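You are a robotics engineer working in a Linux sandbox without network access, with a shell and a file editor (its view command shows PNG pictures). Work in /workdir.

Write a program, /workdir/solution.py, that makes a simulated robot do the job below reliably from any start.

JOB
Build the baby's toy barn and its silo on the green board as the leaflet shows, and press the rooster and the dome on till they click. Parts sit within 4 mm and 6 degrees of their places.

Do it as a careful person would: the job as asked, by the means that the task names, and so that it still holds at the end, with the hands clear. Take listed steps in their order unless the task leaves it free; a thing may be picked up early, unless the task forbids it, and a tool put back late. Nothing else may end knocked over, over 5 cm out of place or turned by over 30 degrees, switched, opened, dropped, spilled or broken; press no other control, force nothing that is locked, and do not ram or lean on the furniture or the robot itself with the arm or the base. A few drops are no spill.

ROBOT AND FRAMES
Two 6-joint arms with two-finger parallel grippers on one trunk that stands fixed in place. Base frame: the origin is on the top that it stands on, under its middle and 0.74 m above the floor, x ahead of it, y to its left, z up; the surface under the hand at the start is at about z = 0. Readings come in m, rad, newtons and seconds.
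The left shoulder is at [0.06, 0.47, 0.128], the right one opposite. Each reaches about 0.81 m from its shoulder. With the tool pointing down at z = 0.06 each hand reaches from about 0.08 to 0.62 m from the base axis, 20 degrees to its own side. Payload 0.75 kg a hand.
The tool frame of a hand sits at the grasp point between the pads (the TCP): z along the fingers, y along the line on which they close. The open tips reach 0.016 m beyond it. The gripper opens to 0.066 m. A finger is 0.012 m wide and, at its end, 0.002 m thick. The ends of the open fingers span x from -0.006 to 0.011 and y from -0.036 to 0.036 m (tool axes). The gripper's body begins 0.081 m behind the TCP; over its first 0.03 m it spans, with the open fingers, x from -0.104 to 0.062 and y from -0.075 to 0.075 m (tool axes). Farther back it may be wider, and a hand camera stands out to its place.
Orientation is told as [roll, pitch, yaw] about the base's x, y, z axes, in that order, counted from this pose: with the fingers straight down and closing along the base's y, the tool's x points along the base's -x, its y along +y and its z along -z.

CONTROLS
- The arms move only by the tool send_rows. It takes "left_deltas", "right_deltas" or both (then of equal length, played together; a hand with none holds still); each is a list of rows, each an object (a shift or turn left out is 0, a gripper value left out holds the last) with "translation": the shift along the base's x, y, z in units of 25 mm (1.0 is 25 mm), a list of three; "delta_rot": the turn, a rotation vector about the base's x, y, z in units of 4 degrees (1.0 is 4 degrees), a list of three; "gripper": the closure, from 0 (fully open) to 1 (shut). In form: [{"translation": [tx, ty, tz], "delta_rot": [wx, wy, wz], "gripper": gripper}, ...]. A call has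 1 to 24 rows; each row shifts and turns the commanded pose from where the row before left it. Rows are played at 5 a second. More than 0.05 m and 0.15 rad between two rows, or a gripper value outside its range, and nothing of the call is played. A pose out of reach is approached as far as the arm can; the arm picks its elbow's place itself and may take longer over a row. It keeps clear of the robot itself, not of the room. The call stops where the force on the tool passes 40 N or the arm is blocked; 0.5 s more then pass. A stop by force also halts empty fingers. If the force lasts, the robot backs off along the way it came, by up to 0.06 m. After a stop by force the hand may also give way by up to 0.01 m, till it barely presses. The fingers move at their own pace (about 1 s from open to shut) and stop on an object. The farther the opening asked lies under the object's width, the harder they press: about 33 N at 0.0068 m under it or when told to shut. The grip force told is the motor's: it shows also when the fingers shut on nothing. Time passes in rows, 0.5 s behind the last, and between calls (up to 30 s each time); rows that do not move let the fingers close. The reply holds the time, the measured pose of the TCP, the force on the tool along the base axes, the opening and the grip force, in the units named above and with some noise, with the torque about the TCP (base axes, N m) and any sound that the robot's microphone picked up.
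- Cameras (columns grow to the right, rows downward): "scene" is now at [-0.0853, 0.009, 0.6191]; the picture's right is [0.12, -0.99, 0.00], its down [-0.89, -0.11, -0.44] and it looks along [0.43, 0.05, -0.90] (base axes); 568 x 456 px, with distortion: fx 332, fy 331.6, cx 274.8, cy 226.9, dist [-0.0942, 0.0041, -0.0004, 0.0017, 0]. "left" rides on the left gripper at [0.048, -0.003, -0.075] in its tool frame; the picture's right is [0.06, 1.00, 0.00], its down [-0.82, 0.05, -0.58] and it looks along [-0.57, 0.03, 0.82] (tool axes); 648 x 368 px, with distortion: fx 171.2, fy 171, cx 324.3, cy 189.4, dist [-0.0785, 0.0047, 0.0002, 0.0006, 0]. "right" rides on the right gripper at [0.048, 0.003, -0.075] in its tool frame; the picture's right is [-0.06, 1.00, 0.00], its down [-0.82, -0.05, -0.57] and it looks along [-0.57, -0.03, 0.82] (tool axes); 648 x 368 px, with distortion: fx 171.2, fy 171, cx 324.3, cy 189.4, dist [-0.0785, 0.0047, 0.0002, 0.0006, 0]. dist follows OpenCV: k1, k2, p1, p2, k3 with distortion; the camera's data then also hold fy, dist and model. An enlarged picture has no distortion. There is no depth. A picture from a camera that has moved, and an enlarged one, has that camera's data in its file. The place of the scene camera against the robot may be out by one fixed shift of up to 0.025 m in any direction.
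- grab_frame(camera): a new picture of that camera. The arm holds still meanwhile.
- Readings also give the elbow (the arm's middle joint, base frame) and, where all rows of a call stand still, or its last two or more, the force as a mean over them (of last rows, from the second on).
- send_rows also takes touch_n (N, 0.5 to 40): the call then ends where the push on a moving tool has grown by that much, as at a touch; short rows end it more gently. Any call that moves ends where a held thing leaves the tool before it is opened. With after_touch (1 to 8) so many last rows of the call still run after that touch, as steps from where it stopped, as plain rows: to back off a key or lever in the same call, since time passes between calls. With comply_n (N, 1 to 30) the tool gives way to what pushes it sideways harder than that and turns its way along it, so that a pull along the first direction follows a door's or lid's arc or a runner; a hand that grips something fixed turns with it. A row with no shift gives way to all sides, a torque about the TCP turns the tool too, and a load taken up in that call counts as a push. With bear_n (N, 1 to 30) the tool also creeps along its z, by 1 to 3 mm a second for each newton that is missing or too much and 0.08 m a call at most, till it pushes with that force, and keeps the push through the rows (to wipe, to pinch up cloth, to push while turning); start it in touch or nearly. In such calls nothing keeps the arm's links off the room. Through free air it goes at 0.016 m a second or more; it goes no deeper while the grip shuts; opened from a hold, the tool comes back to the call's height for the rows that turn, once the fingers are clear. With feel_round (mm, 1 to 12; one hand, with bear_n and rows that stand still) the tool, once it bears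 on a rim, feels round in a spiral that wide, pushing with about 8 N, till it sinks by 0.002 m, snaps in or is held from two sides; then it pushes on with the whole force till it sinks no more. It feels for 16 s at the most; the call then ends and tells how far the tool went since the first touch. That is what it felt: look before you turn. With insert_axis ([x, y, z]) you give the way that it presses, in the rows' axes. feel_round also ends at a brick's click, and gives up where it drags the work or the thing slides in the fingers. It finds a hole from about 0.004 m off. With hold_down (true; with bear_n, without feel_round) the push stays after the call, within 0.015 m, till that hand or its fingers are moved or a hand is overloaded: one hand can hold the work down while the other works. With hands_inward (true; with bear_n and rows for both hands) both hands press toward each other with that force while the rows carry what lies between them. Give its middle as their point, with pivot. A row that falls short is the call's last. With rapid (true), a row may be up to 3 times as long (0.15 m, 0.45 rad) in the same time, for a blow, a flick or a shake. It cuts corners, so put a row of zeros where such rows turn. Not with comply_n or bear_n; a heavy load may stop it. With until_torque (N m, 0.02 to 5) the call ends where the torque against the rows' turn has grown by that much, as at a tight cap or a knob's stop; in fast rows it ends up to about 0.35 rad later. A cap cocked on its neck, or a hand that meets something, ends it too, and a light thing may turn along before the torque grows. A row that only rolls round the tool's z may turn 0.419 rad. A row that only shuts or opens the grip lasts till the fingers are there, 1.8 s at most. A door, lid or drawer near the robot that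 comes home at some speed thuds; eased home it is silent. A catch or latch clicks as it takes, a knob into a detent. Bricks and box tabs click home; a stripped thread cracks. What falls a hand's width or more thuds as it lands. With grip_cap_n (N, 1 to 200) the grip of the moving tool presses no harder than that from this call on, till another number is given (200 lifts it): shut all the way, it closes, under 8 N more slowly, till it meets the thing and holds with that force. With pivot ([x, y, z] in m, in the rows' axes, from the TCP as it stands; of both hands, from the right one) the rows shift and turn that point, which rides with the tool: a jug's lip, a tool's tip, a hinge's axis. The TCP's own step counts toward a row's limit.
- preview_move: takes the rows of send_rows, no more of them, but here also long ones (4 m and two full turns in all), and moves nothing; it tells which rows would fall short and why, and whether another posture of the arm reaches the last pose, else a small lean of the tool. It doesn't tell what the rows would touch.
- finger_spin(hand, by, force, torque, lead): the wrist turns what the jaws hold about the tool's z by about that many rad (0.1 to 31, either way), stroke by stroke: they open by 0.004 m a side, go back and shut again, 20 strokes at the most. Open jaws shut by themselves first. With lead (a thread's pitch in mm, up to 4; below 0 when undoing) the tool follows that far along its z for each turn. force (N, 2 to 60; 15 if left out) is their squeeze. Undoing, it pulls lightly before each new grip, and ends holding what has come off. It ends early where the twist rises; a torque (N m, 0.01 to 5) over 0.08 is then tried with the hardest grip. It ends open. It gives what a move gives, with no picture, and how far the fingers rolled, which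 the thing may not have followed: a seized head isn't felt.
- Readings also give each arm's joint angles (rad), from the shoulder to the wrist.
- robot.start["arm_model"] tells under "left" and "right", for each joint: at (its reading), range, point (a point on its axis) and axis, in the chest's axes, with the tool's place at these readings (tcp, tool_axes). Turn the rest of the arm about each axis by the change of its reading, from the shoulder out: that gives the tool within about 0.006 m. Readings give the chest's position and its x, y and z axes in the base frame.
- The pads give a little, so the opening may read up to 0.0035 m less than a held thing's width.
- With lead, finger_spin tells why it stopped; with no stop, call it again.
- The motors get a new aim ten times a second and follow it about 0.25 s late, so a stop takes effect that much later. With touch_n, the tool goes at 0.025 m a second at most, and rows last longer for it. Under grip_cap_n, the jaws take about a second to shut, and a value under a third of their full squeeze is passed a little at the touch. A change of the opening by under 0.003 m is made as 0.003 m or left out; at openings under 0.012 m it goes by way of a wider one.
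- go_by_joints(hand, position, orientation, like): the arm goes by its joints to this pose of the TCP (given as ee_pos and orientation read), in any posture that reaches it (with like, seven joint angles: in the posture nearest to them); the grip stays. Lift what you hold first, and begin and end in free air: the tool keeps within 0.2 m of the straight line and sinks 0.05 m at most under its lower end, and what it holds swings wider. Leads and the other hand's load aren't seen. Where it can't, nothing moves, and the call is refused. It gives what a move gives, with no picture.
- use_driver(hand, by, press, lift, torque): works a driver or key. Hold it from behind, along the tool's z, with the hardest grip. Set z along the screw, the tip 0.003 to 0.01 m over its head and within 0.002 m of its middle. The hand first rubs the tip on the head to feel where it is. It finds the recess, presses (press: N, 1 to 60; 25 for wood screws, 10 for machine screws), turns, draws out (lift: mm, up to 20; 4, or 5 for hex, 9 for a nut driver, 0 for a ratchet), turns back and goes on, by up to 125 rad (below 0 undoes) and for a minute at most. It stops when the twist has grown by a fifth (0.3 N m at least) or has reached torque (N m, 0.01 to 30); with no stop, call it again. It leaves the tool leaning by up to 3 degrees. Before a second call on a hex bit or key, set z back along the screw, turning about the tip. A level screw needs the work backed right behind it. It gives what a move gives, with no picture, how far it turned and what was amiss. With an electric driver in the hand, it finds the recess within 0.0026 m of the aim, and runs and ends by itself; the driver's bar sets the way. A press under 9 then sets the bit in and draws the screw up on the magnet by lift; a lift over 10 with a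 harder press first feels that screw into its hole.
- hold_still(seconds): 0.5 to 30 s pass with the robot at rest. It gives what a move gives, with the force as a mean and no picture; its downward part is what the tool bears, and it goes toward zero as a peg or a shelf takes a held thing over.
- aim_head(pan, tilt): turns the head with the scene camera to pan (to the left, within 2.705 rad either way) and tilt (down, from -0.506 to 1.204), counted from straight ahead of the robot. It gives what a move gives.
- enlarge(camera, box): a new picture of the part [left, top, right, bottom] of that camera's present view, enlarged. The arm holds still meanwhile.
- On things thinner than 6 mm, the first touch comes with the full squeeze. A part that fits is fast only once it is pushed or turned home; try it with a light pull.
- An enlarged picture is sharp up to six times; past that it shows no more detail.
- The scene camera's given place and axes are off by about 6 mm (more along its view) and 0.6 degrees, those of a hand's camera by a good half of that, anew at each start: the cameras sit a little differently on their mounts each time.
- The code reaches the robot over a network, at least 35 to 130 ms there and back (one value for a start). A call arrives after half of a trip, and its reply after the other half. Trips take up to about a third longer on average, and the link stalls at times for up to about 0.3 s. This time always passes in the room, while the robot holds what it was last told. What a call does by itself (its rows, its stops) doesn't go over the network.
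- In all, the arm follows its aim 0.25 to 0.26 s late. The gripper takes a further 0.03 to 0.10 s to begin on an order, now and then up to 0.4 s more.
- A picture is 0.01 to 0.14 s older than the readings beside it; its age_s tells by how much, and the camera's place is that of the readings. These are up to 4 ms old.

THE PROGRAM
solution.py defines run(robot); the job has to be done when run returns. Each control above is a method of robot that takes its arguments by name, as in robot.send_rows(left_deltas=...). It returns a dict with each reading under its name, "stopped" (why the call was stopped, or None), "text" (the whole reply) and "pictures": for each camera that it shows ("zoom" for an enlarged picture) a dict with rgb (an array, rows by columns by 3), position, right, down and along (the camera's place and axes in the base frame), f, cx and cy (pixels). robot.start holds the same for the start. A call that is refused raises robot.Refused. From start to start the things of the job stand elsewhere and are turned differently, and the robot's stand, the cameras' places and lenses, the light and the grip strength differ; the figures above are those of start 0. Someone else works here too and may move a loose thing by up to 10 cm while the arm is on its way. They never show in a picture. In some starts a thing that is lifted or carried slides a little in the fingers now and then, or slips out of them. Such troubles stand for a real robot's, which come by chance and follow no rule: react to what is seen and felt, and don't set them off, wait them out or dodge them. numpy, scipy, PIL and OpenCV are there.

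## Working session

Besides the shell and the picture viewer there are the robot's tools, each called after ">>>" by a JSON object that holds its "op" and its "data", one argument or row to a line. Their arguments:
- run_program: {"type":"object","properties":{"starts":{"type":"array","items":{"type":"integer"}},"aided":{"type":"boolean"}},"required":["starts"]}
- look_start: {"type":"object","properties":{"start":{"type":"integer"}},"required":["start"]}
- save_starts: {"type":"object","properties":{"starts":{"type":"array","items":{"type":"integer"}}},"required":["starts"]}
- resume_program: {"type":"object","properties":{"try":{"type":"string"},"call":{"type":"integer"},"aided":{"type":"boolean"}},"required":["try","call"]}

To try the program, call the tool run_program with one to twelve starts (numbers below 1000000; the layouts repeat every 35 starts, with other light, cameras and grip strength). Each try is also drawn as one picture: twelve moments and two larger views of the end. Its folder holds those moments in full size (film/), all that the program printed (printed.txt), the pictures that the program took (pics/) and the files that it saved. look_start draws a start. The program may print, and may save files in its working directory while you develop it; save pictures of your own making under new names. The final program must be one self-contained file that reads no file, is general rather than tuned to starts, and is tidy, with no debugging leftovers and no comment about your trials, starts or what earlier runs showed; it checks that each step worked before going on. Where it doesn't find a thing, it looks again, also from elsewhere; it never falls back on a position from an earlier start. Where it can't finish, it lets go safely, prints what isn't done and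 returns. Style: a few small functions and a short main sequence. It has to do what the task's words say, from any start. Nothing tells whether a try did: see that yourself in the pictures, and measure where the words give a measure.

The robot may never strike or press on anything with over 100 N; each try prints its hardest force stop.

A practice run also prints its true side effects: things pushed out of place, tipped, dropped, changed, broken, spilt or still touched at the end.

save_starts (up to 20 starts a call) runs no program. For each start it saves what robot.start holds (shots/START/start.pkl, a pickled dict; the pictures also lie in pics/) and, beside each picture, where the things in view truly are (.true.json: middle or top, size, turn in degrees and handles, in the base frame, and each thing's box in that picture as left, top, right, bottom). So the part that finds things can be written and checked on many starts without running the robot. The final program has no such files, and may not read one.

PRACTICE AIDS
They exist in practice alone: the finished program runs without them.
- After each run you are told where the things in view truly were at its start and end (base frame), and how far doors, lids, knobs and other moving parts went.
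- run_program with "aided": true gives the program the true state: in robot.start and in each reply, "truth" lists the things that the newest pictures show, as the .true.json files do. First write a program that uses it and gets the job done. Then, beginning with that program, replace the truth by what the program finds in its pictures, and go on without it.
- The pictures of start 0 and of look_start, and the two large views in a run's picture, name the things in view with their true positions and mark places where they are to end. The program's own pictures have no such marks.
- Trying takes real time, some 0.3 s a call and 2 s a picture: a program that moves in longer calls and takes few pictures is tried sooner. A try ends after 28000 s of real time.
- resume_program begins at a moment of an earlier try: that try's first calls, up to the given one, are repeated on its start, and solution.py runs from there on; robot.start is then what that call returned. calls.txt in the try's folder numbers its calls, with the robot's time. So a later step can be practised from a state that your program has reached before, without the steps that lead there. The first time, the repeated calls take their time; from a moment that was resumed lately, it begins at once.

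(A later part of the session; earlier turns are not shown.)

```bash
cd /workdir && wc dev/p*.py && cat dev/p5*.py
```

```text
   196    975   7823 dev/p1_geometry.py
   166   1039   7472 dev/p2_models.py
   251   1799  14245 dev/p3_vision.py
   282   2014  15110 dev/p4_arm.py
   276   1987  13873 dev/p5_plan.py
   345   2319  18488 dev/p6_bench.py
   517   3064  23727 dev/p7_job.py
  2033  13197 100738 total


# ---------------------------------------------------------------- planning

BACK = 55 * MM                          # how far along the fingers a hand comes in and draws back
LIFTS = np.array([15, 30, 45]) * MM     # a part is lifted straight up through these heights
HOVER, GAP = 32 * MM, 4 * MM            # heights over a mouth: to arrive, and to take aim
DETOUR, TIGHT = 2.0, 15.0               # how awkward it is to change hands, and to go without a margin

# One carry of a part: who takes it and how, and the spot where it then rests on the table, if any.
Leg = namedtuple("Leg", "cost part arm grasp width spot")
price = attrgetter("cost")


def hold(x, z, width, depth, lean, facing=0, tip=0, cost=0):
    """A way to grip a part, with its point (x, 0, z) between the pads, this deep: the tool's pose, width and cost."""
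    axes = about(X, tip * DEG) @ about(Z, facing * DEG) @ about(Y, lean * DEG) @ DOWN
    pad = pose(np.array([-2.5, 0, depth - 16]) * MM)
    return pose(np.array([x, 0, z]) * MM) @ axes @ pad, width * MM, cost + (lean / 45) ** 2


class Kind:
    """How a kind of part is handled."""

    def __init__(self, turns, entry, patience, holds):
        self.turns = about(Z, np.arange(turns) * 2 * np.pi / turns)     # the turns that leave it as it was
        self.entry = entry * MM                                         # how far it slides into its place
        self.patience = patience                                        # past this cost it may rest on the table
        self.holds, self.widths, self.costs = map(np.array, zip(*holds))


def leans(most):
    return range(-most, most + 1, 12)


def wall_kind(*spots):
    return Kind(2, 85, np.inf, [hold(x, 70, 6, 13, lean, cost=abs(x) / 25) for x in spots for lean in leans(72)])


def rooster_kind():
    """The rooster is held by its faces or by its foot, or at a pinch between its sole and its back."""
    holds = [hold(0, 27, 5, 6, lean, facing) for facing in (0, 180) for lean in leans(84)]
    holds += [hold(0, 6, 18, 5, side * lean, facing, cost=-1)
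              for facing in (90, -90) for side in (1, -1) for lean in range(52, 125, 8)]
    holds += [hold(-1.2, 18, 36, 3.5, lean, facing, tip, 10)
              for facing in (0, 180) for tip in (90, -90) for lean in leans(36)]
    return Kind(1, 11, 14, holds)


def drum_kind():
    """A drum is held by its side. One that has rolled away can also be fetched by its ends."""
    holds = [hold(0, 34, 50, 9, lean) for lean in leans(60)]
    return Kind(18, 108, 3, holds + [hold(0, 24, 48, -8, 0, 0, tip, 6) for tip in (90, -90)])


def post_kind():
    return Kind(4, 14, 20, [hold(0, z, 20, 12, lean, cost=(82 - z) / 25) for z in (82, 48) for lean in leans(96)])


def roof_kind():
    return Kind(2, 6, 3, [hold(0, 75, 30, 8, lean, facing) for facing in (0, 90) for lean in leans(60)])


def dome_kind():
    """The dome is held by its skirt: from above, or from below if it lies upside down."""
    holds = [hold(0, 8.5, 52, 4.5, lean) for lean in leans(60)]
    return Kind(18, 12, 5, holds + [hold(0, 6, 52, 5, lean, tip=180) for lean in leans(36)])


KINDS = {"post": post_kind(), "end wall": wall_kind(0, 22, -22), "window wall": wall_kind(0, 22, -22, 46, -46),
         "door wall": wall_kind(0, 22, -22, 46, -46), "roof": roof_kind(), "rooster": rooster_kind(),
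         "drum": drum_kind(), "dome": dome_kind()}


def passes(part):
    """Whether a part may go from hand to hand. The dome does so only to be turned over."""
    return part.world[2, 2] < 0 if part.name == "dome" else part.name not in ("roof", "drum")


def ajar(width):
    """How wide the fingers open for a part."""
    return min(width + 18 * MM, OPEN)


def clearance(middles, radii, things):
    """The least room between each set of balls and the things."""
    room = np.full(middles.shape[:-1], 0.06)
    radii = np.broadcast_to(radii, room.shape)
    for thing in things:
        local = carry(inverse(thing.world), middles)
        corners = np.vstack(thing.shape.corners)
        near = ((local > corners.min(0) - 0.08) & (local < corners.max(0) + 0.08)).all(-1)
        for planes in thing.shape.blocks if near.any() else ():
            room[near] = np.minimum(room[near], (local[near] @ planes[:, :3].T + planes[:, 3]).max(1) - radii[near])
    return room.min(-1)


def between(first, second):
    """The least room between two sets of balls."""
    (a, r), (b, s) = first, second
    squares = (a * a).sum(-1)[..., None] + (b * b).sum(-1)[..., None, :] - 2 * a @ b.swapaxes(-1, -2)
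    return (np.sqrt(np.maximum(squares, 0)) - r[:, None] - s).min((-1, -2))


def strain(arm, poses, width, things):
    """How awkward each series of tool poses is for an arm among things; infinite where it can't be done."""
    q = arm.joints_for(poses)
    spare = leeway(q).min(-2)
    able = (spare.min(-1) > -0.06) & (np.ptp(q, axis=-2).max(-1) < 1)
    result = np.full(able.shape, np.inf)
    if able.any():
        middles, radii = arm.balls(q[able], width, ajar(width))
        heights = middles[..., 2] - radii + np.where(radii < 5 * MM, 8 * MM, 0)
        room = np.minimum(clearance(middles, radii, things), heights.min(-1)).min(-1)
        cost = 2 * (np.maximum(1 - spare[able], 0) ** 2).sum(-1) + 4 * np.maximum(1 - room / (22 * MM), 0) ** 2
        cost += 7 * np.maximum((1 - q[able][..., 2].min(-1)) / 0.6, 0) ** 2      # a stretched arm steers badly
        cost += sum(3 * np.exp(-((q[able] - snag) ** 2).sum(-1).min(-1) / 0.1) for snag in arm.snags)
        cost += TIGHT * ((room < 3 * MM) | (spare[able].min(-1) < 0))
        result[able] = np.where(room > 0, cost, np.inf)
    return result


def visit(grasps, heights):
    """The tool poses of a visit to each grasp: along the fingers, and straight above it."""
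    grasps = grasps[..., None, :, :]
    return np.concatenate([grasps @ pose(np.outer([-BACK, -BACK / 2, -BACK / 5, 0], Z)), raised(grasps, heights)], -3)


def free_holds(part):
    """Which holds leave the hand clear of the part itself."""
    kind, still = KINDS[part.name], [Frame(np.eye(4), shape=part.shape)]
    balls = [hand_balls(width + 9 * MM) for width in kind.widths]
    return np.array([clearance(carry(h, b[:, :3]), b[:, 3], still) > MM for h, b in zip(kind.holds, balls)])


def grasp_costs(arm, part, T, heights, things):
    """For each hold of a part at this pose: how awkward its best turn is, and that turn."""
    kind = KINDS[part.name]
    costs = np.full((len(kind.holds), len(kind.turns)), np.inf)
    for width in set(kind.widths):
        chosen = (kind.widths == width) & free_holds(part)
        costs[chosen] = strain(arm, visit(T @ kind.turns @ kind.holds[chosen, None], heights), width, things)
    return costs.min(1) + kind.costs / 2, kind.turns[costs.argmin(1)]


def entry_depth(part, goal):
    """How far a part slides into this place: not at all on the table, and in a base up to its top."""
    height = goal[2, 3]
    if height < BASE_TOP / 2:
        return 0 if height < 3 * MM else BASE_TOP - height
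    return PEG_TOP - height if part.name == "drum" else KINDS[part.name].entry


def entry_heights(part, goal):
    return np.linspace(0, entry_depth(part, goal) + HOVER, 6)[1:]


def meeting(giver, given, taker, taken, widths, things):
    """The best pose of a part in the air for it to pass from one hold to another: its awkwardness and the pose."""
    steps = pose(np.outer([-BACK, -BACK / 2, -BACK / 5, 0], Z))
    first, second = (hand_balls(ajar(width)) for width in widths)
    room = min(between((carry(a, first[:, :3]), first[:, 3]), (carry(b, second[:, :3]), second[:, 3])).min()
               for a, b in ((given @ steps, taken), (given, taken @ steps)))
    if room < 7 * MM:
        return np.inf, None
    a, b = given[:3, 2], taken[:3, 2]
    facing = Rotation.align_vectors([-Z, taker.side * Y], [unit(a + b), unit(a - b)])[0].as_matrix()
    swings = Rotation.from_rotvec(RANDOM.normal(0, [0.25, 0.35, 0.35], (80, 3))).as_matrix()
    poses = pose(RANDOM.uniform([0.22, -0.15, 0.24], [0.42, 0.15, 0.38], (80, 3)), swings @ facing)
    poses = poses @ pose(-given[:3, 3])
    costs = sum(strain(arm, (poses @ grasp)[:, None] @ steps, width, things)
                for arm, grasp, width in zip((giver, taker), (given, taken), widths))
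    costs += 1 - poses[:, 2, 2] / 2 + 4 * max(1 - room / (25 * MM), 0) ** 2
    for best in np.argsort(costs)[:6]:
        balls = [arm.balls(arm.joints_for(poses[best] @ grasp), 0) for arm, grasp in ((giver, given), (taker, taken))]
        if between(*balls) > 7 * MM:
            return costs[best], poses[best]
    return np.inf, None


def best_handover(part, giver, grasps, taker, goal, things):
    """Of the giver's grasps (cost, pose on the part, width), the best to pass the part on for its goal.

    Gives the whole cost, the grasp's number, the part's pose in the air, the taker's grasp and its width.
    """
    kind = KINDS[part.name]
    places = grasp_costs(taker, part, goal, entry_heights(part, goal), things)[0]
    pairs = sorted((cost + places[j], i, j) for i, (cost, _, _) in enumerate(grasps) for j in range(len(places)))
    best, tried = (np.inf,), 0
    for cost, i, j in pairs:
        if cost + 0.5 >= best[0] or tried > 25:
            break
        for taken in kind.turns @ kind.holds[j]:
            if taken[:3, 2] @ grasps[i][1][:3, 2] < np.cos(50 * DEG):
                more, T = meeting(giver, grasps[i][1], taker, taken, (grasps[i][2], kind.widths[j]), things)
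                tried += T is not None
                if cost + more < best[0]:
                    best = cost + more, i, T, taken, kind.widths[j]
    return best


def best_carry(arms, part, start, goal, things):
    """The best leg by which one hand carries a part from pose to pose."""
    kind, legs = KINDS[part.name], []
    for arm in arms:
        costs, turns = grasp_costs(arm, part, start, LIFTS, things)
        costs = costs + grasp_costs(arm, part, goal, entry_heights(part, goal), things)[0]
        i = costs.argmin()
        legs.append(Leg(costs[i], part, arm, turns[i] @ kind.holds[i], kind.widths[i], None))
    return min(legs, key=price)


def best_leg(arms, part, goal, things):
    """The best leg to a goal, in one hand or from hand to hand."""
    kind, legs = KINDS[part.name], [best_carry(arms, part, part.world, goal, things)]
    for giver, taker in (arms, arms[::-1]) if passes(part) and legs[0].cost > DETOUR + 1 else ():
        costs, turns = grasp_costs(giver, part, part.world, LIFTS, things)
        grasps = list(zip(costs, turns @ kind.holds, kind.widths))
        cost, *way = best_handover(part, giver, grasps, taker, goal, things)
        if way:
            legs.append(Leg(cost + DETOUR, part, giver, *grasps[way[0]][1:], None))
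    return min(legs, key=price)


def free_spots(part, things):
    """Poses on the table, clear of other things, those first that are near both arms."""
    spots = pose(RANDOM.uniform([0.08, -0.4, 0], [0.48, 0.3, 0], (400, 3))) @ about(Z, RANDOM.uniform(0, 7, 400))
    room = clearance(carry(spots, part.shape.edges[::20, :3]), 0, things)
    far = np.hypot(spots[:, 0, 3], abs(spots[:, 1, 3]) + 0.47)
    return [spots[i] for i in np.argsort(far - 3 * room) if room[i] > 30 * MM]


def best_way(arms, part, goal, things):
    """The best leg to a goal, or to a spot on the table from which the part is better taken there."""
    kind, legs = KINDS[part.name], [best_leg(arms, part, goal, things)]
    for spot in free_spots(part, things)[:24:4] if legs[0].cost > kind.patience else ():
        more = DETOUR + best_carry(arms, part, spot, goal, things).cost
        if more < min(legs, key=price).cost:
            leg = best_leg(arms, part, spot, things)
            legs.append(leg._replace(cost=leg.cost + more, spot=spot))
    for spot in free_spots(part, things)[:24:4] if np.isinf(min(legs, key=price).cost) else ():
        spot = spot @ pose(-part.place * [1, 1, 0]) @ part.world
        leg = best_carry(arms, part, part.world, spot, things)
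        legs.append(leg._replace(cost=leg.cost + 10 * DETOUR, spot=spot))
    return min(legs, key=price)


def twins(part):
    """The poses that a part may be said to have: a post or a drum on its side can be stood on either end."""
    end_for_end = pose(part.shape.edges[:, 2].max() * Z) @ about(X, np.pi)
    return [part.T, part.T @ end_for_end] if part.name in ("post", "drum") and abs(part.world[2, 2]) < 0.5 else [part.T]


def route(arm, goal, opening, things, other):
    """Joint angles by which an arm, with what it holds, keeps clear on its way to the goal."""
    still = other.balls(other.joints, other.width)

    def room(q):
        (middles, radii), load = arm.balls(q, opening, arm.width), arm.load(q)
        middles, radii = np.concatenate([middles, load], -2), np.r_[radii, np.zeros(load.shape[-2])]
        return np.min([clearance(middles, radii, things), (middles[..., 2] - radii).min(-1),
                       between((middles, radii), still) - 10 * MM, (leeway(q)[..., 6] + 0.5) * 0.06], axis=0)

    ends = np.array([arm.joints, goal])
    at_ends, best = room(ends), (-np.inf, None)
    for attempt in range(400):
        vias = ends + RANDOM.normal(0, 0.004 * np.clip(attempt - 8, 0, 130), (2, 6))
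        vias[:, 1] -= RANDOM.uniform(0, min(0.06 * attempt, 0.6), 2)
        path = np.vstack([ends[0], np.clip(vias, *LIMITS), goal])
        q = np.concatenate([np.linspace(a, b, int(abs(a - b).max() / 0.035) + 2) for a, b in zip(path, path[1:])])
        places = links(q)[2][:, None, :3, 3]
        wanted, rooms = (at_ends - 4 * MM + 0.15 * np.linalg.norm(places - places[[0, -1], 0], axis=-1)).min(1), room(q)
        best = max(best, (rooms[rooms < wanted].min(initial=1), path[1:]), key=lambda way: way[0])
        if best[0] > max(35 - 0.25 * attempt, 4) * MM:
            break
    return best[1] if best[0] > 4 * MM else None
```

```bash
cd /workdir && cat dev/p6*.py
```

```text
# ---------------------------------------------------------------- seeing where things are

HEAD_TILT, PACE = 0.95, 36 * MM
COLOURS = {"board": GREEN, "stand": RED, "holder": WHITE, "roof": GREY, "drum": BLUE, "dome": WHITE,
           "rooster": YELLOW, "post": WHITE, "window wall": RED, "end wall": RED, "door wall": RED}
CONTENTS = {"stand": [(name, (0, y, 8)) for name, y in
                      (("door wall", -75), ("end wall", -25), ("end wall", 25), ("window wall", 75))],
            "holder": [("post", (0, y, 5)) for y in (-84, -28, 28, 84)]}
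FRAMEWORK = ("post", "window wall", "end wall", "door wall")     # the parts that the roof covers
SIDES = {"rooster": (100, -100, 0), "post": (90, 0), "drum": (0, 90), "dome": (0, 180), "roof": (0, 122, -122),
         "window wall": (90, 0), "end wall": (90, 0), "door wall": (90, 0)}


class Unfinished(Exception):
    """The job can't be carried on."""


def new_group(name):
    """A thing of this name, followed by what stands in it."""
    root = Frame(np.eye(4), None, SHAPES[name], name)
    return [root] + [Frame(pose(np.array(p) * MM), root, SHAPES[n], n) for n, p in CONTENTS.get(name, ())]


def corners_of(things, margin=0.0):
    points = np.vstack([thing.corners for thing in things])
    return np.vstack([points + margin * MM * step for step in np.vstack([np.eye(3), -np.eye(3)])])


def resting_poses(root):
    """The ways in which a thing may lie on the table."""
    tipped = about(X, np.array(SIDES.get(root.name, [0])) * DEG)
    lowest = carry(tipped, np.vstack(root.shape.corners))[..., 2].min(1)
    yaws = about(Z, np.arange(0, 180 if root.name in ("post", "roof", "drum") else 360, 10) * DEG)
    return [yaw @ T for T in raised(tipped, -lowest)
            for yaw in yaws[:1 if root.name in ("drum", "dome") and abs(T[2, 2]) > 0.9 else None]]


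class Bench:
    """The robot and what it knows of the things before it."""

    def __init__(self, robot):
        self.robot, self.arms = robot, [Arm(robot, "left"), Arm(robot, "right")]
        self.level, self.head = np.eye(4), np.eye(4)        # the head camera's error, and its pose as told
        self.things, self.board = [Frame(np.eye(4), shape=fixtures_shape())] + [arm.foot for arm in self.arms], None
        self.lost = []                                      # the things to be found, each with what it carries
        self.clicked = set()                                # the names of the parts that have clicked

    def other(self, arm):
        return self.arms[arm is self.arms[0]]

    def but(self, *parts):
        return [thing for thing in self.things if thing not in parts]

    def on(self, *frames):
        return [thing for thing in self.things if any(thing.rides_on(frame) for frame in frames)]

    def placed(self, name):
        return [thing for thing in self.on(self.board) if thing.name == name]

    def screens(self):
        """All that may hide a thing."""
        return self.things + [f for arm in self.arms for f in (arm.hand, arm.forearm, arm.upper, *arm.fingers)]

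    # -- pictures

    def view(self, arm, points=None):
        """A picture by an arm's camera, or by the head's for None, enlarged round the points if they are in sight."""
        name = arm.name if arm else "scene"
        lens = self.robot.start["pictures"][name]
        size = np.array(lens["rgb"].shape[1::-1])
        low, high = np.zeros(2), size
        if points is not None:
            local = carry(inverse(arm.camera.world if arm else self.level @ self.head), points)
            slopes = local[:, :2] / np.maximum(local[:, 2:], 0.01)
            squares = np.minimum((slopes ** 2).sum(1, keepdims=True), 5)
            pixels = slopes * (1 + squares * (lens["dist"][0] + squares * lens["dist"][1])) * lens["f"]
            pixels += [lens["cx"], lens["cy"]]
            low, high = np.maximum(pixels.min(0) - 7, 0), np.minimum(pixels.max(0) + 7, size)
            if (high - low).min() < 16:
                return None
            span = size * np.clip(((high - low) / size).max(), 1 / 6, 1)
            low = np.clip((low + high - span) / 2, 0, size - span)
            high = low + span
        picture = self.robot.enlarge(camera=name, box=[int(round(v)) for v in (*low, *high)])["pictures"]["zoom"]
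        if arm:
            arm.note_camera(picture)
            return View(picture, arm.camera)
        self.head = camera_pose(picture)
        return View(picture, Frame(self.level @ self.head))

    def turn_head(self, pan):
        self.robot.aim_head(pan=pan, tilt=HEAD_TILT)
        return self.view(None)

    def look(self, arm, loose, points):
        """Fits the hands at work, and the loose frames (frame: covariance), to pictures of these points.

        The first loose frame is the landmark, unless it is in the hand. If it is gone, nothing is learnt.
        """
        arms = [arm] + [other for other in self.arms if other is not arm and other.away]
        seen = {eye: view for eye in [None] + arms if (view := self.view(eye, points))}
        views, screens = list(seen.values()), self.screens()
        priors = {**{eye.hand: eye.hand_doubt()[0] for eye in arms}, **loose}
        anchors = {frame: frame.T.copy() for frame in priors}
        free = [frame for frame in loose if not frame.rides_on(arm.hand)]
        for eye, view in seen.items() if free else ():
            frame, more = (eye.hand, spread(1 if None in seen else 4, 0.2)) if eye else (free[0], 0)
            search([view], self.on(*free), screens, frame, priors[frame] + more)
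        for frame, prior in loose.items():
            for share in (1, 0.1) if prior[:3, :3].trace() > (3 * MM) ** 2 else (1,):
                search(views, self.on(frame), screens, frame, prior * share, rounds=5, tries=200)
        left = refine(views, self.on(*loose), screens, priors, anchors)
        if free and (self.denies(views, free[0]) or None in seen and self.denies([seen[None]], free[0], 60)):
            for frame in priors:
                frame.T = anchors[frame]
            raise Mishap(f"the {free[0].name} is not where it was")
        for eye in arms:
            eye.learn(left[eye.hand])
            if eye.held in loose:
                self.follow_slip(eye, views)
        return views

    def follow_slip(self, arm, views):
        """Seeks a held part farther afield if the pictures bear it out badly: it may have slid in the fingers."""
        part, screens = arm.held, self.screens()
        start = best = part.T
        share, count = support(views, part, screens)
        merit = share * count / (count + 30) + 0.08
        for scale in (2, 2, 4, 4, 4, 8, 8, 8) if share < 0.7 else ():
            part.T = start
            prior = arm.in_grip(scale)
            for narrowing in (1, 0.1):
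                search(views, [part], screens, part, prior[part] * narrowing)
            refine(views, [part], screens, prior)
            share, count = support(views, part, screens)
            if share * count / (count + 30) > merit:
                merit, best = share * count / (count + 30), part.T
            if share > 0.8:
                break
        part.T = best

    def shows(self, views, thing):
        """Whether the pictures bear out that a thing is where it is thought to be."""
        share, count = support(views, thing, self.screens())
        return share > 0.45 and count > 15

    def denies(self, views, thing, least=30):
        """Whether the pictures show the place of a thing, but not the thing."""
        share, count = support(views, thing, self.screens())
        return share < 0.35 and count > least

    # -- finding things

    def match(self, view, group, prior):
        """Fits a thing, with what it carries, to one picture. Gives the share of their edges that are found."""
        screens = self.screens() + [thing for thing in group if thing not in self.things]
        search([view], group, screens, group[0], prior)
        refine([view], group, screens, {group[0]: prior})
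        shares, counts = np.array([support([view], thing, screens) for thing in group]).T
        return shares @ counts / (counts.sum() + 25)

    def spot(self, group, wide, arm):
        """Looks for a thing, with what it carries, in a wide picture and then closely. Tells if it is there."""
        root, tried = group[0], []
        root.parent, members = None, group[1:] if root.name in CONTENTS else [root]
        bases = [thing for thing in self.things if thing.name in BASES and root.haunts and root.name not in BASES]
        known = [thing for thing in self.but(*bases) if thing.name]
        recipe = root, members or [root], COLOURS[root.name] if members else WOOD, resting_poses(root), known, bases
        haunts = [(haunt.world, spread(4, 2)) for haunt in root.haunts]
        level = spread((7, 7, 4 if self.board else 18), (0.6, 0.6, 6))
        priors = [level] + [spread((10, 10, 10), (8, 8, 8))] * bool(haunts)      # what fell may lean on something
        for T in [T for T, _ in haunts] + guesses(wide, *recipe):
            if len(tried) == 4 + len(haunts) or any(np.linalg.norm(T[:3, 3] - place) < 0.06 for place in tried):
                continue
            tried.append(T[:3, 3])
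            root.world = T
            close, fits = self.view(arm, corners_of(group, 20)), []
            for rest, doubt in haunts + list(itertools.product(guesses(close, *recipe)[:5], priors)) if close else ():
                root.T = rest
                share = self.match(close, group, doubt) - 4 * doubt[3, 3]
                fits.append((share - 0.03 * (root.T - rest)[2, 3] ** 2 / doubt[2, 2], root.T))
            if fits and max(share for share, _ in fits) > 0.5:
                root.T = max(fits, key=lambda fit: fit[0])[1]
                root.attach(next((h.parent for h in root.haunts if np.linalg.norm(h.place - root.place) < 0.015), None))
                self.things += group
                return True
        return False

    def outlooks(self):
        """Wide pictures of the table: by the head, turned this way and that, and then by the hands."""
        for pan in (0, -0.55, 0.55):
            yield self.turn_head(pan), None
        for arm in self.arms[::-1] if self.board else ():
            for x, y in ((0.08, 0.66), (0.36, 0.55), (0.42, 0.15), (0.12, 0.15)):
                q, costs = self.viewpoints(arm, np.array([x, y * arm.side, 0]))
                if len(q):
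                    self.travel(arm, q[costs.argmin()])
                    yield self.view(arm), arm
            self.go_home(arm)

    def find(self):
        """Finds the things that are lost, each with what it carries."""
        for wide, arm in self.outlooks() if self.lost else ():
            self.lost = [group for group in self.lost if not self.spot(group, wide, arm)]
            if not self.lost:
                break
        self.turn_head(0)
        if self.lost:
            raise Mishap("not found: " + ", ".join(group[0].name for group in self.lost))

    def forget(self, thing):
        """Counts a thing as lost, with what it carries."""
        group = [thing] + [rider for rider in self.on(thing) if rider is not thing]
        if not any(thing.parent is arm.hand for arm in self.arms):
            thing.haunts = (Frame(thing.T, thing.parent),) + thing.haunts[-1:]
        thing.attach(None)
        self.things, self.lost = self.but(*group), self.lost + [group]

    def find_board(self):
        """Finds the board, and by it how the head camera stands over the table."""
        self.lost = [new_group("board")]
        board = self.lost[0][0]
        self.find()
        flat = pose(board.place * [1, 1, 0]) @ about(Z, heading(board.world))
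        self.level, board.T, self.board = flat @ inverse(board.T), flat, board

    def find_fixture(self, name, xs, ys):
        """Finds a thing that stands about these places, facing the robot, so as to keep clear of it."""
        thing, wide, fits = new_group(name)[0], self.view(None), []
        for x, y in itertools.product(xs, ys):
            thing.T = pose((x, y, 0)) @ about(Z, -90 * DEG)
            for share in (1, 0.1):
                score = search([wide], [thing], [], thing, spread((30, 40, 3), (0.1, 0.1, 10)) * share, 5, 200)
            fits.append((score, thing.T))
        score, thing.T = max(fits, key=lambda fit: fit[0])
        note('FIXTURE', name, score, thing.place * 1000, heading(thing.T) / DEG)
        if score > 0.3:
            self.things.append(thing)

    def find_wall(self):
        """Finds where the table ends on the left, and keeps the arms from the wall and the window sill there."""
        view, ys = self.turn_head(0.6), np.arange(0.54, 0.9, 0.005)
        pixels = view.project(np.array([[(x, y, 0) for y in ys] for x in np.arange(0.45, 0.75, 0.02)]))[0]
        tones = cv2.remap(view.tones, pixels.astype(np.float32), None, cv2.INTER_LINEAR)
        warmth = np.median(tones[..., 1] - tones[..., 2], axis=0)
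        edge = ys[2:-2][np.argmax(warmth[:-4] - warmth[4:])]
        wall = solid(((-900, -5, 0), (900, 200, 900)), ((-900, -70, 420), (-200, 0, 900)))
        self.things.append(Frame(pose(edge * Y), shape=wall))

    def take_stock(self):
        """Looks at everything again, and finds what is no longer where it was."""
        for root in [thing for thing in self.things if thing.parent is None and thing.name in COLOURS]:
            group = self.on(root)
            if (root.name not in CONTENTS or len(group) > 1) and (view := self.view(None, corners_of(group, 10))):
                before = root.T
                self.match(view, group, spread((2, 2, 0.5), (0.1, 0.1, 1)))
                shut_in = FRAMEWORK if root is self.board and self.placed("roof") else ()
                gone = [thing for thing in group if thing.name not in shut_in and self.denies([view], thing)]
                root.T = before if root in gone else root.T
                for thing in [root] if root in gone else gone[::-1]:
                    self.forget(thing)
        self.find()

    # -- moving about

    def way(self, arm, q, opening=None):
        return route(arm, q, arm.width if opening is None else opening, self.but(arm.held), self.other(arm))

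    def travel(self, arm, q, opening=None):
        """Takes an arm to these joint angles; the other one makes room if it has to and can.

        The robot counts on from where it cut a move short, so an arm that ends far off has its command set anew.
        """
        way, other = self.way(arm, q, opening), self.other(arm)
        if way is None and other.away and (aside := self.way(other, other.home)) is not None:
            other.follow(aside, PACE)
            way = self.way(arm, q, opening)
        if way is None:
            raise Mishap(f"the {arm.name} arm has no clear way")
        arm.follow(way, PACE, opening)
        note('   travel off %.1f' % (np.linalg.norm(arm.pose_at(q)[:3, 3] - arm.hand.place) / MM))
        if np.linalg.norm(arm.pose_at(q)[:3, 3] - arm.hand.place) > 8 * MM:
            arm.sync()
            arm.follow([q], PACE)

    def go_home(self, arm):
        if arm.away:
            self.travel(arm, arm.home)

    def viewpoints(self, arm, place, distances=(0.3, 0.34), lean=0.9, lowest=0.2):
        """Joint angles from which an arm's camera looks at a place, and how awkward each set is."""
        yaws, leans, distances = RANDOM.uniform([-np.pi, -0.3, distances[0]], [np.pi, lean, distances[1]], (600, 3)).T
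        poses = pose(place) @ about(Z, yaws) @ about(Y, -leans) @ pose(np.outer(distances, Z)) @ DOWN
        poses = poses @ about(Y, 0.17) @ pose(-arm.mount[:3, 3])
        q = arm.joints_for(poses)
        costs = strain(arm, poses[:, None], OPEN, self.but(arm.held)) + 20 * np.maximum(lowest - poses[:, 2, 3], 0)
        if arm.held:
            costs += TIGHT * (clearance(arm.load(q), 0, self.but(arm.held)) < 40 * MM)
        return q[costs < TIGHT], (costs + 0.2 * abs(q[:, 5]))[costs < TIGHT]

    def stand_by(self, arm, way):
        """Puts the other camera where it sees the held part from the side, clear of the hand's way (poses)."""
        other, part = self.other(arm), arm.held
        points = carry(raised(part.world, -HOVER), part.shape.edges[::12, :3])
        place = np.r_[part.place[:2], part.place[2] - HOVER + 15 * MM]
        q, costs = self.viewpoints(other, place, (0.18, 0.5), 1.35, 0.1)
        eyes, balls = (other.pose_at(q) @ other.camera.T)[:, :3, 3], other.balls(q, other.width)
        costs = costs + 4 * (1 - abs(unit(eyes - place) @ arm.hand.T[:3, 1])) + 5 * np.linalg.norm(eyes - place, axis=1)
        sight = np.linspace(place, self.head[:3, 3], 12), np.linspace(50, 0, 12) * MM
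        costs += between(balls, sight) < 0
        middles, radii = arm.balls(arm.joints_for(way), OPEN)
        busy = np.vstack([*middles, points]), np.r_[np.tile(radii, len(way)), np.zeros(len(points))]
        screens, choices = self.but(part) + [arm.hand, arm.forearm, arm.upper], []
        for i in np.argsort(costs):
            if len(choices) < 15 and between((balls[0][i], balls[1]), busy) > 50 * MM:
                hid = np.any([hidden(eyes[i], points, screen, 0) for screen in screens], axis=0).mean()
                choices.append((costs[i] + 6 * hid, i))
        for _, i in sorted(choices)[:5]:
            if (way := self.way(other, q[i])) is not None:
                return other.follow(way, PACE)

    def find_fingers(self, arm):
        """Learns how the camera sits on the hand, by the open fingertips."""
        views, prior = [self.view(arm, carry(arm.hand.T, box((-8, -42, -14), (16, 42, 20)) * MM))], spread(4, 0.01)
        search(views, arm.fingers, [], arm.camera, prior)
        refine(views, arm.fingers, [], {arm.camera: prior})

    def survey(self, arm, count):
        """Measures the board, the parts on it and an arm's errors, by that arm's camera from so many sides."""
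        loose = {self.board: spread(0.5, 0.1)}
        loose.update({part: spread(1.5, 1.5) for part in self.on(self.board) if part is not self.board})
        q, costs = self.viewpoints(arm, self.board.place)
        for _ in range(min(count, len(q))):
            best = q[costs.argmin()]
            costs += 3 * np.exp(-((q - best) ** 2).sum(1) / 0.6)
            self.travel(arm, best)
            self.look(arm, loose, corners_of(loose))
        self.go_home(arm)

    def calibrate(self, arm):
        """Learns an arm's errors afresh."""
        arm.doubt = FIRST_DOUBT.copy()
        self.survey(arm, 4)
```

```bash
cd /workdir && cat dev/p7*.py
```

```text
# ---------------------------------------------------------------- taking and passing parts

def on_top(shift, angle):
    """The covariance of a thing that may have been pushed over the table (mm, degrees)."""
    return spread((shift, shift, 0.3), (0.1, 0.1, angle))


def sight(bench, arm, part, doubt):
    """Looks at a part that the hand is near. It has to be where it was, give or take the doubt (mm, degrees)."""
    if part.parent is None:
        loose = {part: spread((doubt, doubt, doubt / 2), (doubt / 4, doubt / 4, doubt))}
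    elif part.parent in bench.things:
        loose = {part.parent: spread((doubt, doubt, 1), (0.3, 0.3, doubt / 2)), part: spread(1, 1.5)}
    else:
        loose = {part: spread(doubt / 4, doubt / 8) + bench.other(arm).in_grip(doubt / 3)[part]}
    if not bench.shows(bench.look(arm, loose, corners_of(loose, 3 * doubt)), part):
        raise Mishap(f"the {part.name} is not where it was")


def approach(bench, arm, part, grasp, opening):
    """Brings the fingers to a pose on a part, by sight."""
    bench.travel(arm, arm.joints_for(part.world @ grasp @ pose(-BACK * Z)), opening)
    sight(bench, arm, part, 4)
    arm.slide(part.world @ grasp @ pose(-BACK / 2 * Z))
    sight(bench, arm, part, 1.5)
    arm.slide(part.world @ grasp, 8 * MM)
    arm.settle(part.world @ grasp, arm.hand, (1, 1, 1.2), 1.5, 8)


def grip(bench, arm, part, grasp, width):
    """Closes a hand on a part, which may be in the other hand."""
    approach(bench, arm, part, grasp, ajar(width))
    try:
        arm.grip(0)
    except Mishap:      # the robot halts if the part slides out of the other hand as this one takes it
        for each in bench.arms:
            each.sync()
        arm.grip(0)
    if not -4 * MM < arm.width - width < 2.5 * MM:
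        raise Mishap(f"the {part.name} was not gripped well")
    slip = gap(inverse(part.world @ grasp) @ arm.hand.T, np.eye(4))
    part.haunts = part.haunts if bench.other(arm).held else (Frame(part.T, part.parent),)
    part.parent, part.T = arm.hand, inverse(grasp @ moved(np.eye(4), slip * [1, 0, 1, 0, 1, 0]))
    arm.held, arm.pinch = part, arm.width


def release(arm):
    """Opens the fingers and draws the hand back along them."""
    width, arm.held = arm.pinch if arm.held else arm.width, None
    arm.grip(ajar(width))
    arm.slide(arm.hand.T @ pose(-BACK * Z))


def check_grip(bench, arm):
    """Sees how a part sits in the fingers."""
    if abs(arm.width - arm.pinch) > 3 * MM:
        raise Mishap(f"the {arm.held.name} has left the fingers")
    bench.look(arm, arm.in_grip(1.5), corners_of([arm.held], 15))


def lift(bench, arm):
    """Raises the held part till it is free of what it stood in."""
    heights = np.arange(LIFTS[-1], 0.14, 10 * MM)
    room = clearance(carry(raised(arm.held.world, heights), arm.held.shape.edges[:, :3]), 0, bench.but(arm.held))
    arm.slide(raised(arm.hand.T, heights[np.argmax(room > 8 * MM)]), 8 * MM)


def best_turn(bench, arm, goal):
    """Of the turns in which the held part looks as at the goal, the least awkward: how much so, and the turn."""
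    part = arm.held
    grasps = goal @ KINDS[part.name].turns @ inverse(part.T)
    costs = strain(arm, visit(grasps, entry_heights(part, goal)), arm.pinch, bench.but(part))
    return costs.min(), KINDS[part.name].turns[costs.argmin()]


def choose_hand(bench, giver, goal):
    """Passes the held part to the other hand if that one can better take it to the goal. Gives who holds it."""
    part, taker, direct = giver.held, bench.other(giver), best_turn(bench, giver, goal)[0]
    if direct < DETOUR + 1 or not passes(part):
        return giver
    cost, *way = best_handover(part, giver, [(0, inverse(part.T), giver.pinch)], taker, goal, bench.but(part))
    note('HANDOVER direct %.1f pass %.1f' % (direct, cost))
    if direct <= cost + DETOUR:
        return giver
    bench.travel(giver, giver.joints_for(way[1] @ inverse(part.T)))
    check_grip(bench, giver)
    grip(bench, taker, part, *way[2:])
    release(giver)
    bench.go_home(giver)
    check_grip(bench, taker)
    return taker


def resting_places(bench, part):
    """Where a part can be put aside: a wall in a free slot of its stand, anything else on the table."""
    if "wall" not in part.name:
        spots = free_spots(part, bench.but(part))[:12]
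        return [Frame(spot @ rest) for rest in [np.eye(4)] + resting_poses(part)[::9] for spot in spots]
    stand = next(thing for thing in bench.things if thing.name == "stand")
    slots = [Frame(pose(np.array(place) * MM), stand) for _, place in CONTENTS["stand"]]
    return [slot for slot in slots if all(np.linalg.norm(slot.place - wall.place) > 0.01 for wall in bench.on(stand))]


def set_down(bench, arm, wish=None):
    """Puts the held part aside: where it is wished, if the hand can, or else on a free spot."""
    part = arm.held
    spots = ([] if wish is None else [Frame(wish)]) + resting_places(bench, part)
    if spots and spots[0].parent:
        arm = choose_hand(bench, arm, spots[0].world)
    spot = next((spot for spot in spots if np.isfinite(best_turn(bench, arm, spot.world)[0])), None)
    if spot is None:
        raise Unfinished(f"there is no spot for the {part.name}")
    if spot.parent:
        return put(bench, arm, spot)
    spot = spot.T @ best_turn(bench, arm, spot.T)[1]
    bench.travel(arm, arm.joints_for(arm.grasp_for(part, raised(spot, HOVER))))
    check_grip(bench, arm)
    arm.slide(arm.grasp_for(part, raised(spot, GAP)), 6 * MM)
    arm.settle(raised(spot, -MM), part, (3, 3, 1.2), 1, 8)
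    part.parent, part.T = None, raised(part.world, spot[2, 3] - part.place[2])
    release(arm)


def choose_leg(bench, parts, goal):
    """The best leg by which one of these parts gets to the goal, or nearer to it."""
    choices = []
    for part in parts:
        for T in twins(part):
            part.T = T
            choices.append((best_way(bench.arms, part, goal, bench.but(part)), T))
    leg, T = min(choices, key=lambda choice: choice[0].cost)
    leg.part.T = T
    note('LEG', leg.part.name, leg.arm.name, 'cost %.1f' % leg.cost, 'spot', leg.spot is not None, 'axis', leg.grasp[:3, 2], leg.grasp[:3, 3] * 1000)
    if np.isinf(leg.cost):
        bench.forget(leg.part)
        raise Mishap(f"neither arm can get at the {leg.part.name}")
    return leg


def fetch(bench, parts, goal):
    """Gets one of these parts into a hand that can take it to the goal."""
    for _ in range(4):
        arm, spot = next((arm for arm in bench.arms if arm.held), None), None
        if arm is None:
            leg = choose_leg(bench, parts, goal)
            arm, spot = leg.arm, leg.spot
            bench.go_home(bench.other(arm))
            grip(bench, arm, leg.part, leg.grasp, leg.width)
            lift(bench, arm)
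        check_grip(bench, arm)
        if arm.held in parts:
            arm = choose_hand(bench, arm, goal if spot is None else spot)
            if spot is None and np.isfinite(best_turn(bench, arm, goal)[0]):
                return arm
        set_down(bench, arm, spot)
    raise Mishap(f"no hand got a good hold of the {parts[0].name}")


# ---------------------------------------------------------------- fitting parts

Entry = namedtuple("Entry", "tip mouth depth")      # a frame on the held part, where it goes in, and how far (mm)
ASIDE = np.array([0 * X, 0 * X, Y, -Y, X, -X])      # to which side of a mouth a tip is aimed, from try to try
STIR = np.array([(0, 0, 0), (1, 1, 0), (1, -1, 0), (-1, -1, 0), (-1, 1, 0), (0, 0, 0)]) * [1.5, 2, 0]


def watch(bench, arm, goal, seats, place):
    """Looks at the held part, at a place on its way to the goal and at the loose parts there."""
    part, loose = arm.held, {goal.root: on_top(1, 0.4), **arm.in_grip(0.7)}
    loose.update({seat: play(seat, seat.world, (0.3, 0.3, 0.1), 0.7) for seat in seats})
    views = bench.look(arm, loose, np.vstack([corners_of([part] + seats), place + box((-35,) * 3, (35,) * 3) * MM]))
    if bench.denies(views, part):
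        raise Mishap(f"the {part.name} is not where it was in the fingers")


def arrive(bench, arm, goal):
    """Brings the held part over its goal, and the other hand's camera beside it."""
    part, base = arm.held, goal.root
    bench.travel(arm, arm.joints_for(arm.grasp_for(part, raised(goal.world, entry_heights(part, goal.world)[-1]))))
    bench.stand_by(arm, visit(arm.grasp_for(part, goal.world), entry_heights(part, goal.world)))
    views = bench.look(arm, {base: on_top(3, 1), **arm.in_grip(1.5)}, corners_of([base, part]))
    if not bench.shows(views, base) or not bench.shows(views, part):
        raise Mishap(f"the {base.name} or the {part.name} is not where it was")


def offset(frame, T):
    """The step, in the axes of a pose, from that pose to a frame."""
    return gap(inverse(T) @ frame.world, np.eye(4))


def inside(entry):
    x, y, z = offset(entry.tip, entry.mouth.world)[:3] / MM
    return z < -2.5 and abs(x) < 6 and abs(y) < 3


def enter(bench, arm, goal, entries, seats, shift):
    """Brings each tip in turn over its mouth, this exactly (mm), and lowers it in. What isn't in is tried anew."""
    part, shift, checks, sinks = arm.held, np.array(shift), 0, []
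    for _ in range(24):
        if not (entries_left := list(itertools.dropwhile(inside, entries))):
            return
        if np.isinf(best_turn(bench, arm, goal.world)[0]):
            raise Mishap(f"the {part.name} has slid too far in the fingers")
        tip, mouth, depth = entries_left[0]
        aim = mouth.world @ pose(ASIDE[sinks.count(tip) % len(ASIDE)] * np.minimum(3 * shift, 1.3) * MM)
        above = arm.arc(arm.joints_for(arm.grasp_for(tip, aim)), GAP)
        hover = arm.pose_at(above) @ inverse(arm.hand.T) @ tip.world
        miss = abs(offset(tip, hover))
        note('   miss', len(entries_left), offset(tip, hover))
        if checks > 4 or checks and (miss[:3] < [1.5, 1.5, 2] * shift * MM).all() and miss[3:].max() < 3 * DEG:
            arm.sink(tip.place[2] - mouth.place[2] + depth * MM)
            checks, sinks = 0, sinks + [tip]
        else:
            if (rise := max(entry.mouth.place[2] - entry.tip.place[2] for entry in entries_left)) > -MM:
                arm.slide(raised(arm.hand.T, rise + GAP + 2 * MM), 6 * MM)
            if abs(offset(tip, hover)[:3]).max() > GAP or miss[3:].max() > 3 * DEG:
                arm.slide(arm.grasp_for(tip, hover), 6 * MM)
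            arm.settle(hover, tip, shift, (1.5, 1.5, 0.6))
            checks += 1
        watch(bench, arm, goal, seats, mouth.place)
        note('   sunk' if not checks else '   at', offset(tip, mouth.world), 'F', arm.force)
    raise Mishap(f"the {part.name} did not go in")


def off_groove(wall, post):
    """Whether a wall's lower corner has come half way down a post outside its groove."""
    ends = np.outer([1, -1], np.vstack(wall.shape.corners)[:, 0].max() * X)
    x, y, z = min(carry(inverse(post.world) @ wall.world, ends), key=lambda end: np.linalg.norm(end[:2]))
    return z < 66 * MM and max(abs(x), abs(y)) > 8.9 * MM


def lower(bench, arm, goal, seats, patience):
    """Slides the held part down by sight, and eases it so many times where it binds. Tells if it got to its place."""
    part, aim, height = arm.held, np.inf, np.inf
    while True:
        before, (*aside, height) = height, offset(part, goal.world)[:3]
        note('   lower', offset(part, goal.world), 'F', arm.force)
        binds = height > min(aim + 6 * MM, before - MM)
        if height < 2.5 * MM or binds and not patience:
            return height < 4 * MM
        if binds or np.linalg.norm(aside) > 2.3 * MM:
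            arm.settle(raised(goal.world, height + 2 * MM), part, (0.7, 0.7, 2), 1, 6)
        aim, patience = height - 25 * MM if height > 30 * MM else -MM, patience - binds
        arm.slide(arm.grasp_for(part, raised(goal.world, aim)), 5 * MM)
        watch(bench, arm, goal, seats, goal.place)
        if any(seat.name == "post" and off_groove(part, seat) for seat in seats):
            note('   off groove')
            return False


def press(arm, frame, most):
    """Presses straight down with a frame on the hand, harder and harder, till it clicks or gives way."""
    seat = aim = frame.world
    for force in range(3, most + 1, 3):
        if arm.clicked or arm.force[2] > most or frame.place[2] < seat[2, 3] - 4 * MM:
            break
        aim = raised(pose(0.6 * (seat - frame.world)[:3, 3] * [1, 1, 0]) @ aim, frame.place[2] - aim[2, 3])
        arm.push(frame, aim, force)
        note('   push', force, gap(inverse(seat) @ frame.world, np.eye(4)), 'F', arm.force)
    arm.push(frame, raised(seat, frame.place[2] - seat[2, 3]), 0)


def groove(post, goal):
    """The top of that groove of a post which faces a wall's place, turned like that place."""
    tops = carry(post.world, ring(5.2, 99, 4) * MM)
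    mouth = Frame(pose(min(tops, key=lambda top: np.linalg.norm(top - goal.place)), goal.world[:3, :3]))
    mouth.attach(post)
    return mouth


def fit_wall(bench, arm, goal):
    """Tips a wall so that one lower corner goes into its groove first, then the other; then slides it down.

    On the way the wall is stirred a little, so that an end which has come down beside its groove finds it.
    """
    wall, posts, entries = arm.held, [], []
    half = np.vstack(wall.shape.corners)[:, 0].max()
    side = np.sign((inverse(wall.world) @ arm.camera.world)[0, 3])
    for end, room, depth in ((side, 2.3, 8), (-side, 1.0, 8)):
        corner = end * half * X
        posts.append(min(bench.placed("post"), key=lambda post: np.linalg.norm(post.place - carry(goal.world, corner))))
        mouth = groove(posts[-1], goal)
        mouth.T = mouth.T @ pose(-end * room * MM * X) @ about(Y, side * min(7.5 * MM / half, 8.5 * DEG))
        entries.append(Entry(Frame(pose(corner), wall), mouth, depth))
    enter(bench, arm, goal, entries, posts, (0.8, 0.22, 1.5))
    for height in (66, 38, 26, 38):
        stirred = arm.grasp_for(wall, goal.world @ pose((STIR + height * Z) * MM))
        arm.slide(stirred[0], 4 * MM)
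        arm.follow(arm.joints_for(stirred), 1.5 * MM)
        if lower(bench, arm, goal, posts, 0):
            return
    if any(off_groove(wall, post) for post in posts):
        raise Mishap(f"the {wall.name} has missed a groove")


def fit_part(bench, arm, goal):
    """Puts the held part into its socket or over its peg, and presses it if it is one that clicks."""
    part, seats = arm.held, [] if goal.parent is goal.root else [goal.parent]
    mouth = Frame(pose(entry_depth(part, goal.world) * Z), goal)
    enter(bench, arm, goal, [Entry(part, mouth, 7)], seats, (0.5, 0.5, 1.5))
    if lower(bench, arm, goal, seats, 3) and part.name in BUTTONS:
        press(arm, part, 30)


def inspect(bench, arm, part, fall=0.0):
    """Sees where a part has come to rest, which may have sunk by up to so much since it was let go."""
    part.world = raised(part.world, -fall / 2)
    loose = {part.root: on_top(1, 0.4), part: spread((1.5, 1.5, 1.5 + fall / 2 / MM), 1.5)}
    if not bench.shows(bench.look(arm, loose, corners_of([part], 30)), part):
        raise Mishap(f"the {part.name} is not where it was put")


def put(bench, arm, goal):
    """Fits the held part into its place and lets go of it."""
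    part, goal.T = arm.held, goal.T @ best_turn(bench, arm, goal.world)[1]
    part.haunts += (goal,)
    arrive(bench, arm, goal)
    try:
        (fit_wall if "wall" in part.name and goal.root is bench.board else fit_part)(bench, arm, goal)
    except Mishap:
        if not arm.clicked:
            raise
    part.attach(goal.parent)
    if part.name in BUTTONS and part.place[2] < goal.place[2] + 4 * MM:
        part.world = goal.world
    release(arm)
    inspect(bench, arm, part, max(part.place[2] - goal.place[2], 0))


def press_home(bench, part):
    """Presses a part that lies loosely in its place, with the edge of the shut fingertips."""
    (x, z), turns = BUTTONS[part.name], about(Z, np.arange(0, 360, 20 if part.name == "dome" else 180) * DEG)
    ways = []
    for arm, lean in itertools.product(bench.arms, range(-48, 49, 12)):
        edge = np.array([2.5 - 4.5 * np.sign(lean), 0, 16]) * MM
        touches = pose(np.array([x, 0, z]) * MM) @ turns @ about(Z, 90 * DEG) @ about(Y, lean * DEG) @ DOWN @ pose(-edge)
        costs = strain(arm, visit(part.world @ touches, LIFTS[:1]), 0, bench.but(part)) + (lean / 30) ** 2
        ways.append((costs.min(), arm, touches[costs.argmin()], edge))
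    cost, arm, touch, edge = min(ways, key=lambda way: way[0])
    if np.isinf(cost):
        raise Unfinished(f"neither arm can press the {part.name}")
    bench.go_home(bench.other(arm))
    approach(bench, arm, part, raised(touch, MM), 0)
    press(arm, Frame(pose(edge), arm.hand), 42)
    arm.slide(arm.hand.T @ pose(-BACK * Z))
    inspect(bench, arm, part)


# ---------------------------------------------------------------- the job

# The leaflet's steps: each part with its place (mm) and its turn (degrees) on the board.
STEPS = [("post", (x, y, 8), 0) for x, y in SOCKETS] + [
    ("window wall", (-40, 48, 22), 0), ("end wall", (-110, 0, 22), 90), ("end wall", (30, 0, 22), 90),
    ("door wall", (-40, -48, 22), 0), ("roof", (-40, 0, 101), 0), ("rooster", (-40, 0, 187), 0),
    ("drum", (100, 0, 22), 0), ("drum", (100, 0, 70), 0), ("dome", (100, 0, 118), 0)]
ROOF = [step[0] for step in STEPS].index("roof")
BUTTONS = {"rooster": (-2.5, 33.7), "dome": (0, 34)}        # where (x, z) to press the parts that click


def goal_of(bench, step):
    """The frame of a step's place. The rooster's rides on the roof, the others on the board."""
    name, place, yaw = step
    goal = Frame(pose(np.array(place) * MM) @ about(Z, yaw * DEG), bench.board)
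    for roof in bench.placed("roof") if name == "rooster" else ():
        goal.world = pose(carry(roof.world, 86 * MM * Z), goal.world[:3, :3])
        goal.attach(roof)
    return goal


def sits(part, goal):
    """Whether a part is within 4 mm, at its foot and at its middle, and within 6 degrees of its place."""
    axis = np.outer([0, np.vstack(part.shape.corners)[:, 2].max() / 2], Z)
    off = np.linalg.norm(carry(part.world, axis) - carry(goal.world, axis), axis=1).max()
    askew = min(np.linalg.norm(gap(T, part.world)[3:]) for T in goal.world @ KINDS[part.name].turns)
    return off < 4 * MM and (askew < 6 * DEG or part.name in ("drum", "dome"))


def seated(bench, step):
    """The part that sits in a step's place, if any."""
    return next((part for part in bench.placed(step[0]) if sits(part, goal_of(bench, step))), None)


def undone(bench):
    """The steps that are still to do. What is under the roof was checked before that went on."""
    steps = STEPS[ROOF:] if seated(bench, STEPS[ROOF]) else STEPS
    return [step for step in steps if not (step[0] in bench.clicked if step[0] in BUTTONS else seated(bench, step))]


def spares(bench, step, within=np.inf):
    """The parts that could fill a step's place, this near to it as seen from above."""
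    used, place = [seated(bench, other) for other in STEPS], goal_of(bench, step).place
    return [thing for thing in bench.but(*used)
            if thing.name == step[0] and np.linalg.norm((thing.place - place)[:2]) < within]


def build(bench, step):
    """Does one step, and sees that the part sits in its place and has clicked if it should."""
    goal = goal_of(bench, step)
    for arm in bench.arms:
        arm.clicked = False
    try:
        if part := seated(bench, step):
            press_home(bench, part)
        else:
            put(bench, fetch(bench, spares(bench, step, 20 * MM) or spares(bench, step), goal.world), goal)
    finally:
        bench.clicked.update(step[0] for arm in bench.arms if arm.clicked)
    note('PLACED', step[0], *[offset(p, goal.world) for p in bench.placed(step[0]) if np.linalg.norm(p.place - goal.place) < 0.03])
    if step in undone(bench):
        raise Mishap(f"the {step[0]} is not home yet")


def clear_hands(bench):
    """Takes both hands out from among the things, and home."""
    reply = bench.robot.hold_still(seconds=1)
    for arm in bench.arms:
        arm.read(reply)
        if arm.held and abs(arm.width - arm.pinch) > 3 * MM:
            bench.forget(arm.held)
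            arm.held = None
    for arm in sorted((arm for arm in bench.arms if arm.away), key=lambda arm: bool(arm.held)):
        if arm.held:
            lift(bench, arm)
        elif clearance(*arm.balls(arm.joints, arm.width), bench.things) < 15 * MM:
            release(arm)
        bench.go_home(arm)


def recover(bench):
    """Brings the hands clear, and sees where everything is."""
    clear_hands(bench)
    for arm in bench.arms:
        arm.sync()
    bench.take_stock()


def insist(bench, action, *arguments):
    """Carries out an action. After a mishap it takes stock and tries again, at times with the arms learnt afresh."""
    for attempt in range(9):
        try:
            if attempt:
                recover(bench)
            for arm in bench.arms if attempt % 3 == 2 and bench.board else ():
                bench.calibrate(arm)
            return action(*arguments)
        except Mishap as mishap:
            print("Mishap:", mishap)
            for arm in bench.arms:
                arm.snags += [arm.joints] * arm.away
    raise Unfinished("too many mishaps")


def prepare(bench):
    """Clears the view, learns the robot's errors and finds the parts."""
    for arm in bench.arms:
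        arm.sync()
        arm.follow([arm.arc(arm.joints, 0.1), arm.home], PACE, OPEN)
        bench.find_fingers(arm)
    bench.find_wall()
    bench.find_board()
    bench.find_fixture("leaflet", np.arange(0.42, 0.66, 0.07), np.arange(-0.3, 0.31, 0.1))
    bench.find_fixture("carton", np.arange(0.62, 0.73, 0.05), np.arange(-0.65, -0.24, 0.05))
    for arm in bench.arms:
        insist(bench, bench.calibrate, arm)
    bench.lost = [new_group(name) for name in ("stand", "holder", "roof", "drum", "drum", "dome", "rooster")]
    insist(bench, bench.find)


def stuck(bench):
    """The steps that aren't done, though a part is at their place."""
    return [step for step in undone(bench) if spares(bench, step, 20 * MM)]


def advance(bench):
    """Does the first step that isn't done. A wall that is stuck comes before it, since it pushes the rest aside."""
    if stuck(bench):
        recover(bench)
        for arm in bench.arms:
            bench.survey(arm, 2)
    for step in [step for step in stuck(bench) if "wall" in step[0]][-1:] or undone(bench)[:1]:
        build(bench, step)


def assemble(bench):
    """Does the steps in their order, till a last look with the hands clear finds them all done."""
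    for _ in range(2 * len(STEPS)):
        insist(bench, advance, bench)
        if not undone(bench):
            insist(bench, recover, bench)
        if not undone(bench):
            return
    raise Unfinished("the parts don't stay in their places")


def let_go(bench):
    """Sets down what the hands still hold, and takes them clear."""
    try:
        clear_hands(bench)
        for arm in bench.arms:
            if arm.held:
                set_down(bench, arm)
        clear_hands(bench)
    except (Unfinished, Mishap, bench.robot.Refused) as reason:
        print("The hands could not be cleared:", reason)


def run(robot):
    bench = Bench(robot)
    try:
        prepare(bench)
        assemble(bench)
        print("Done: the barn and its silo stand, and the rooster and the dome have clicked.")
    except (Unfinished, Mishap, robot.Refused) as reason:
        print("Stopped:", reason)
        let_go(bench)
        print("Not done:", ", ".join(step[0] for step in (undone(bench) if bench.board else STEPS)))
```

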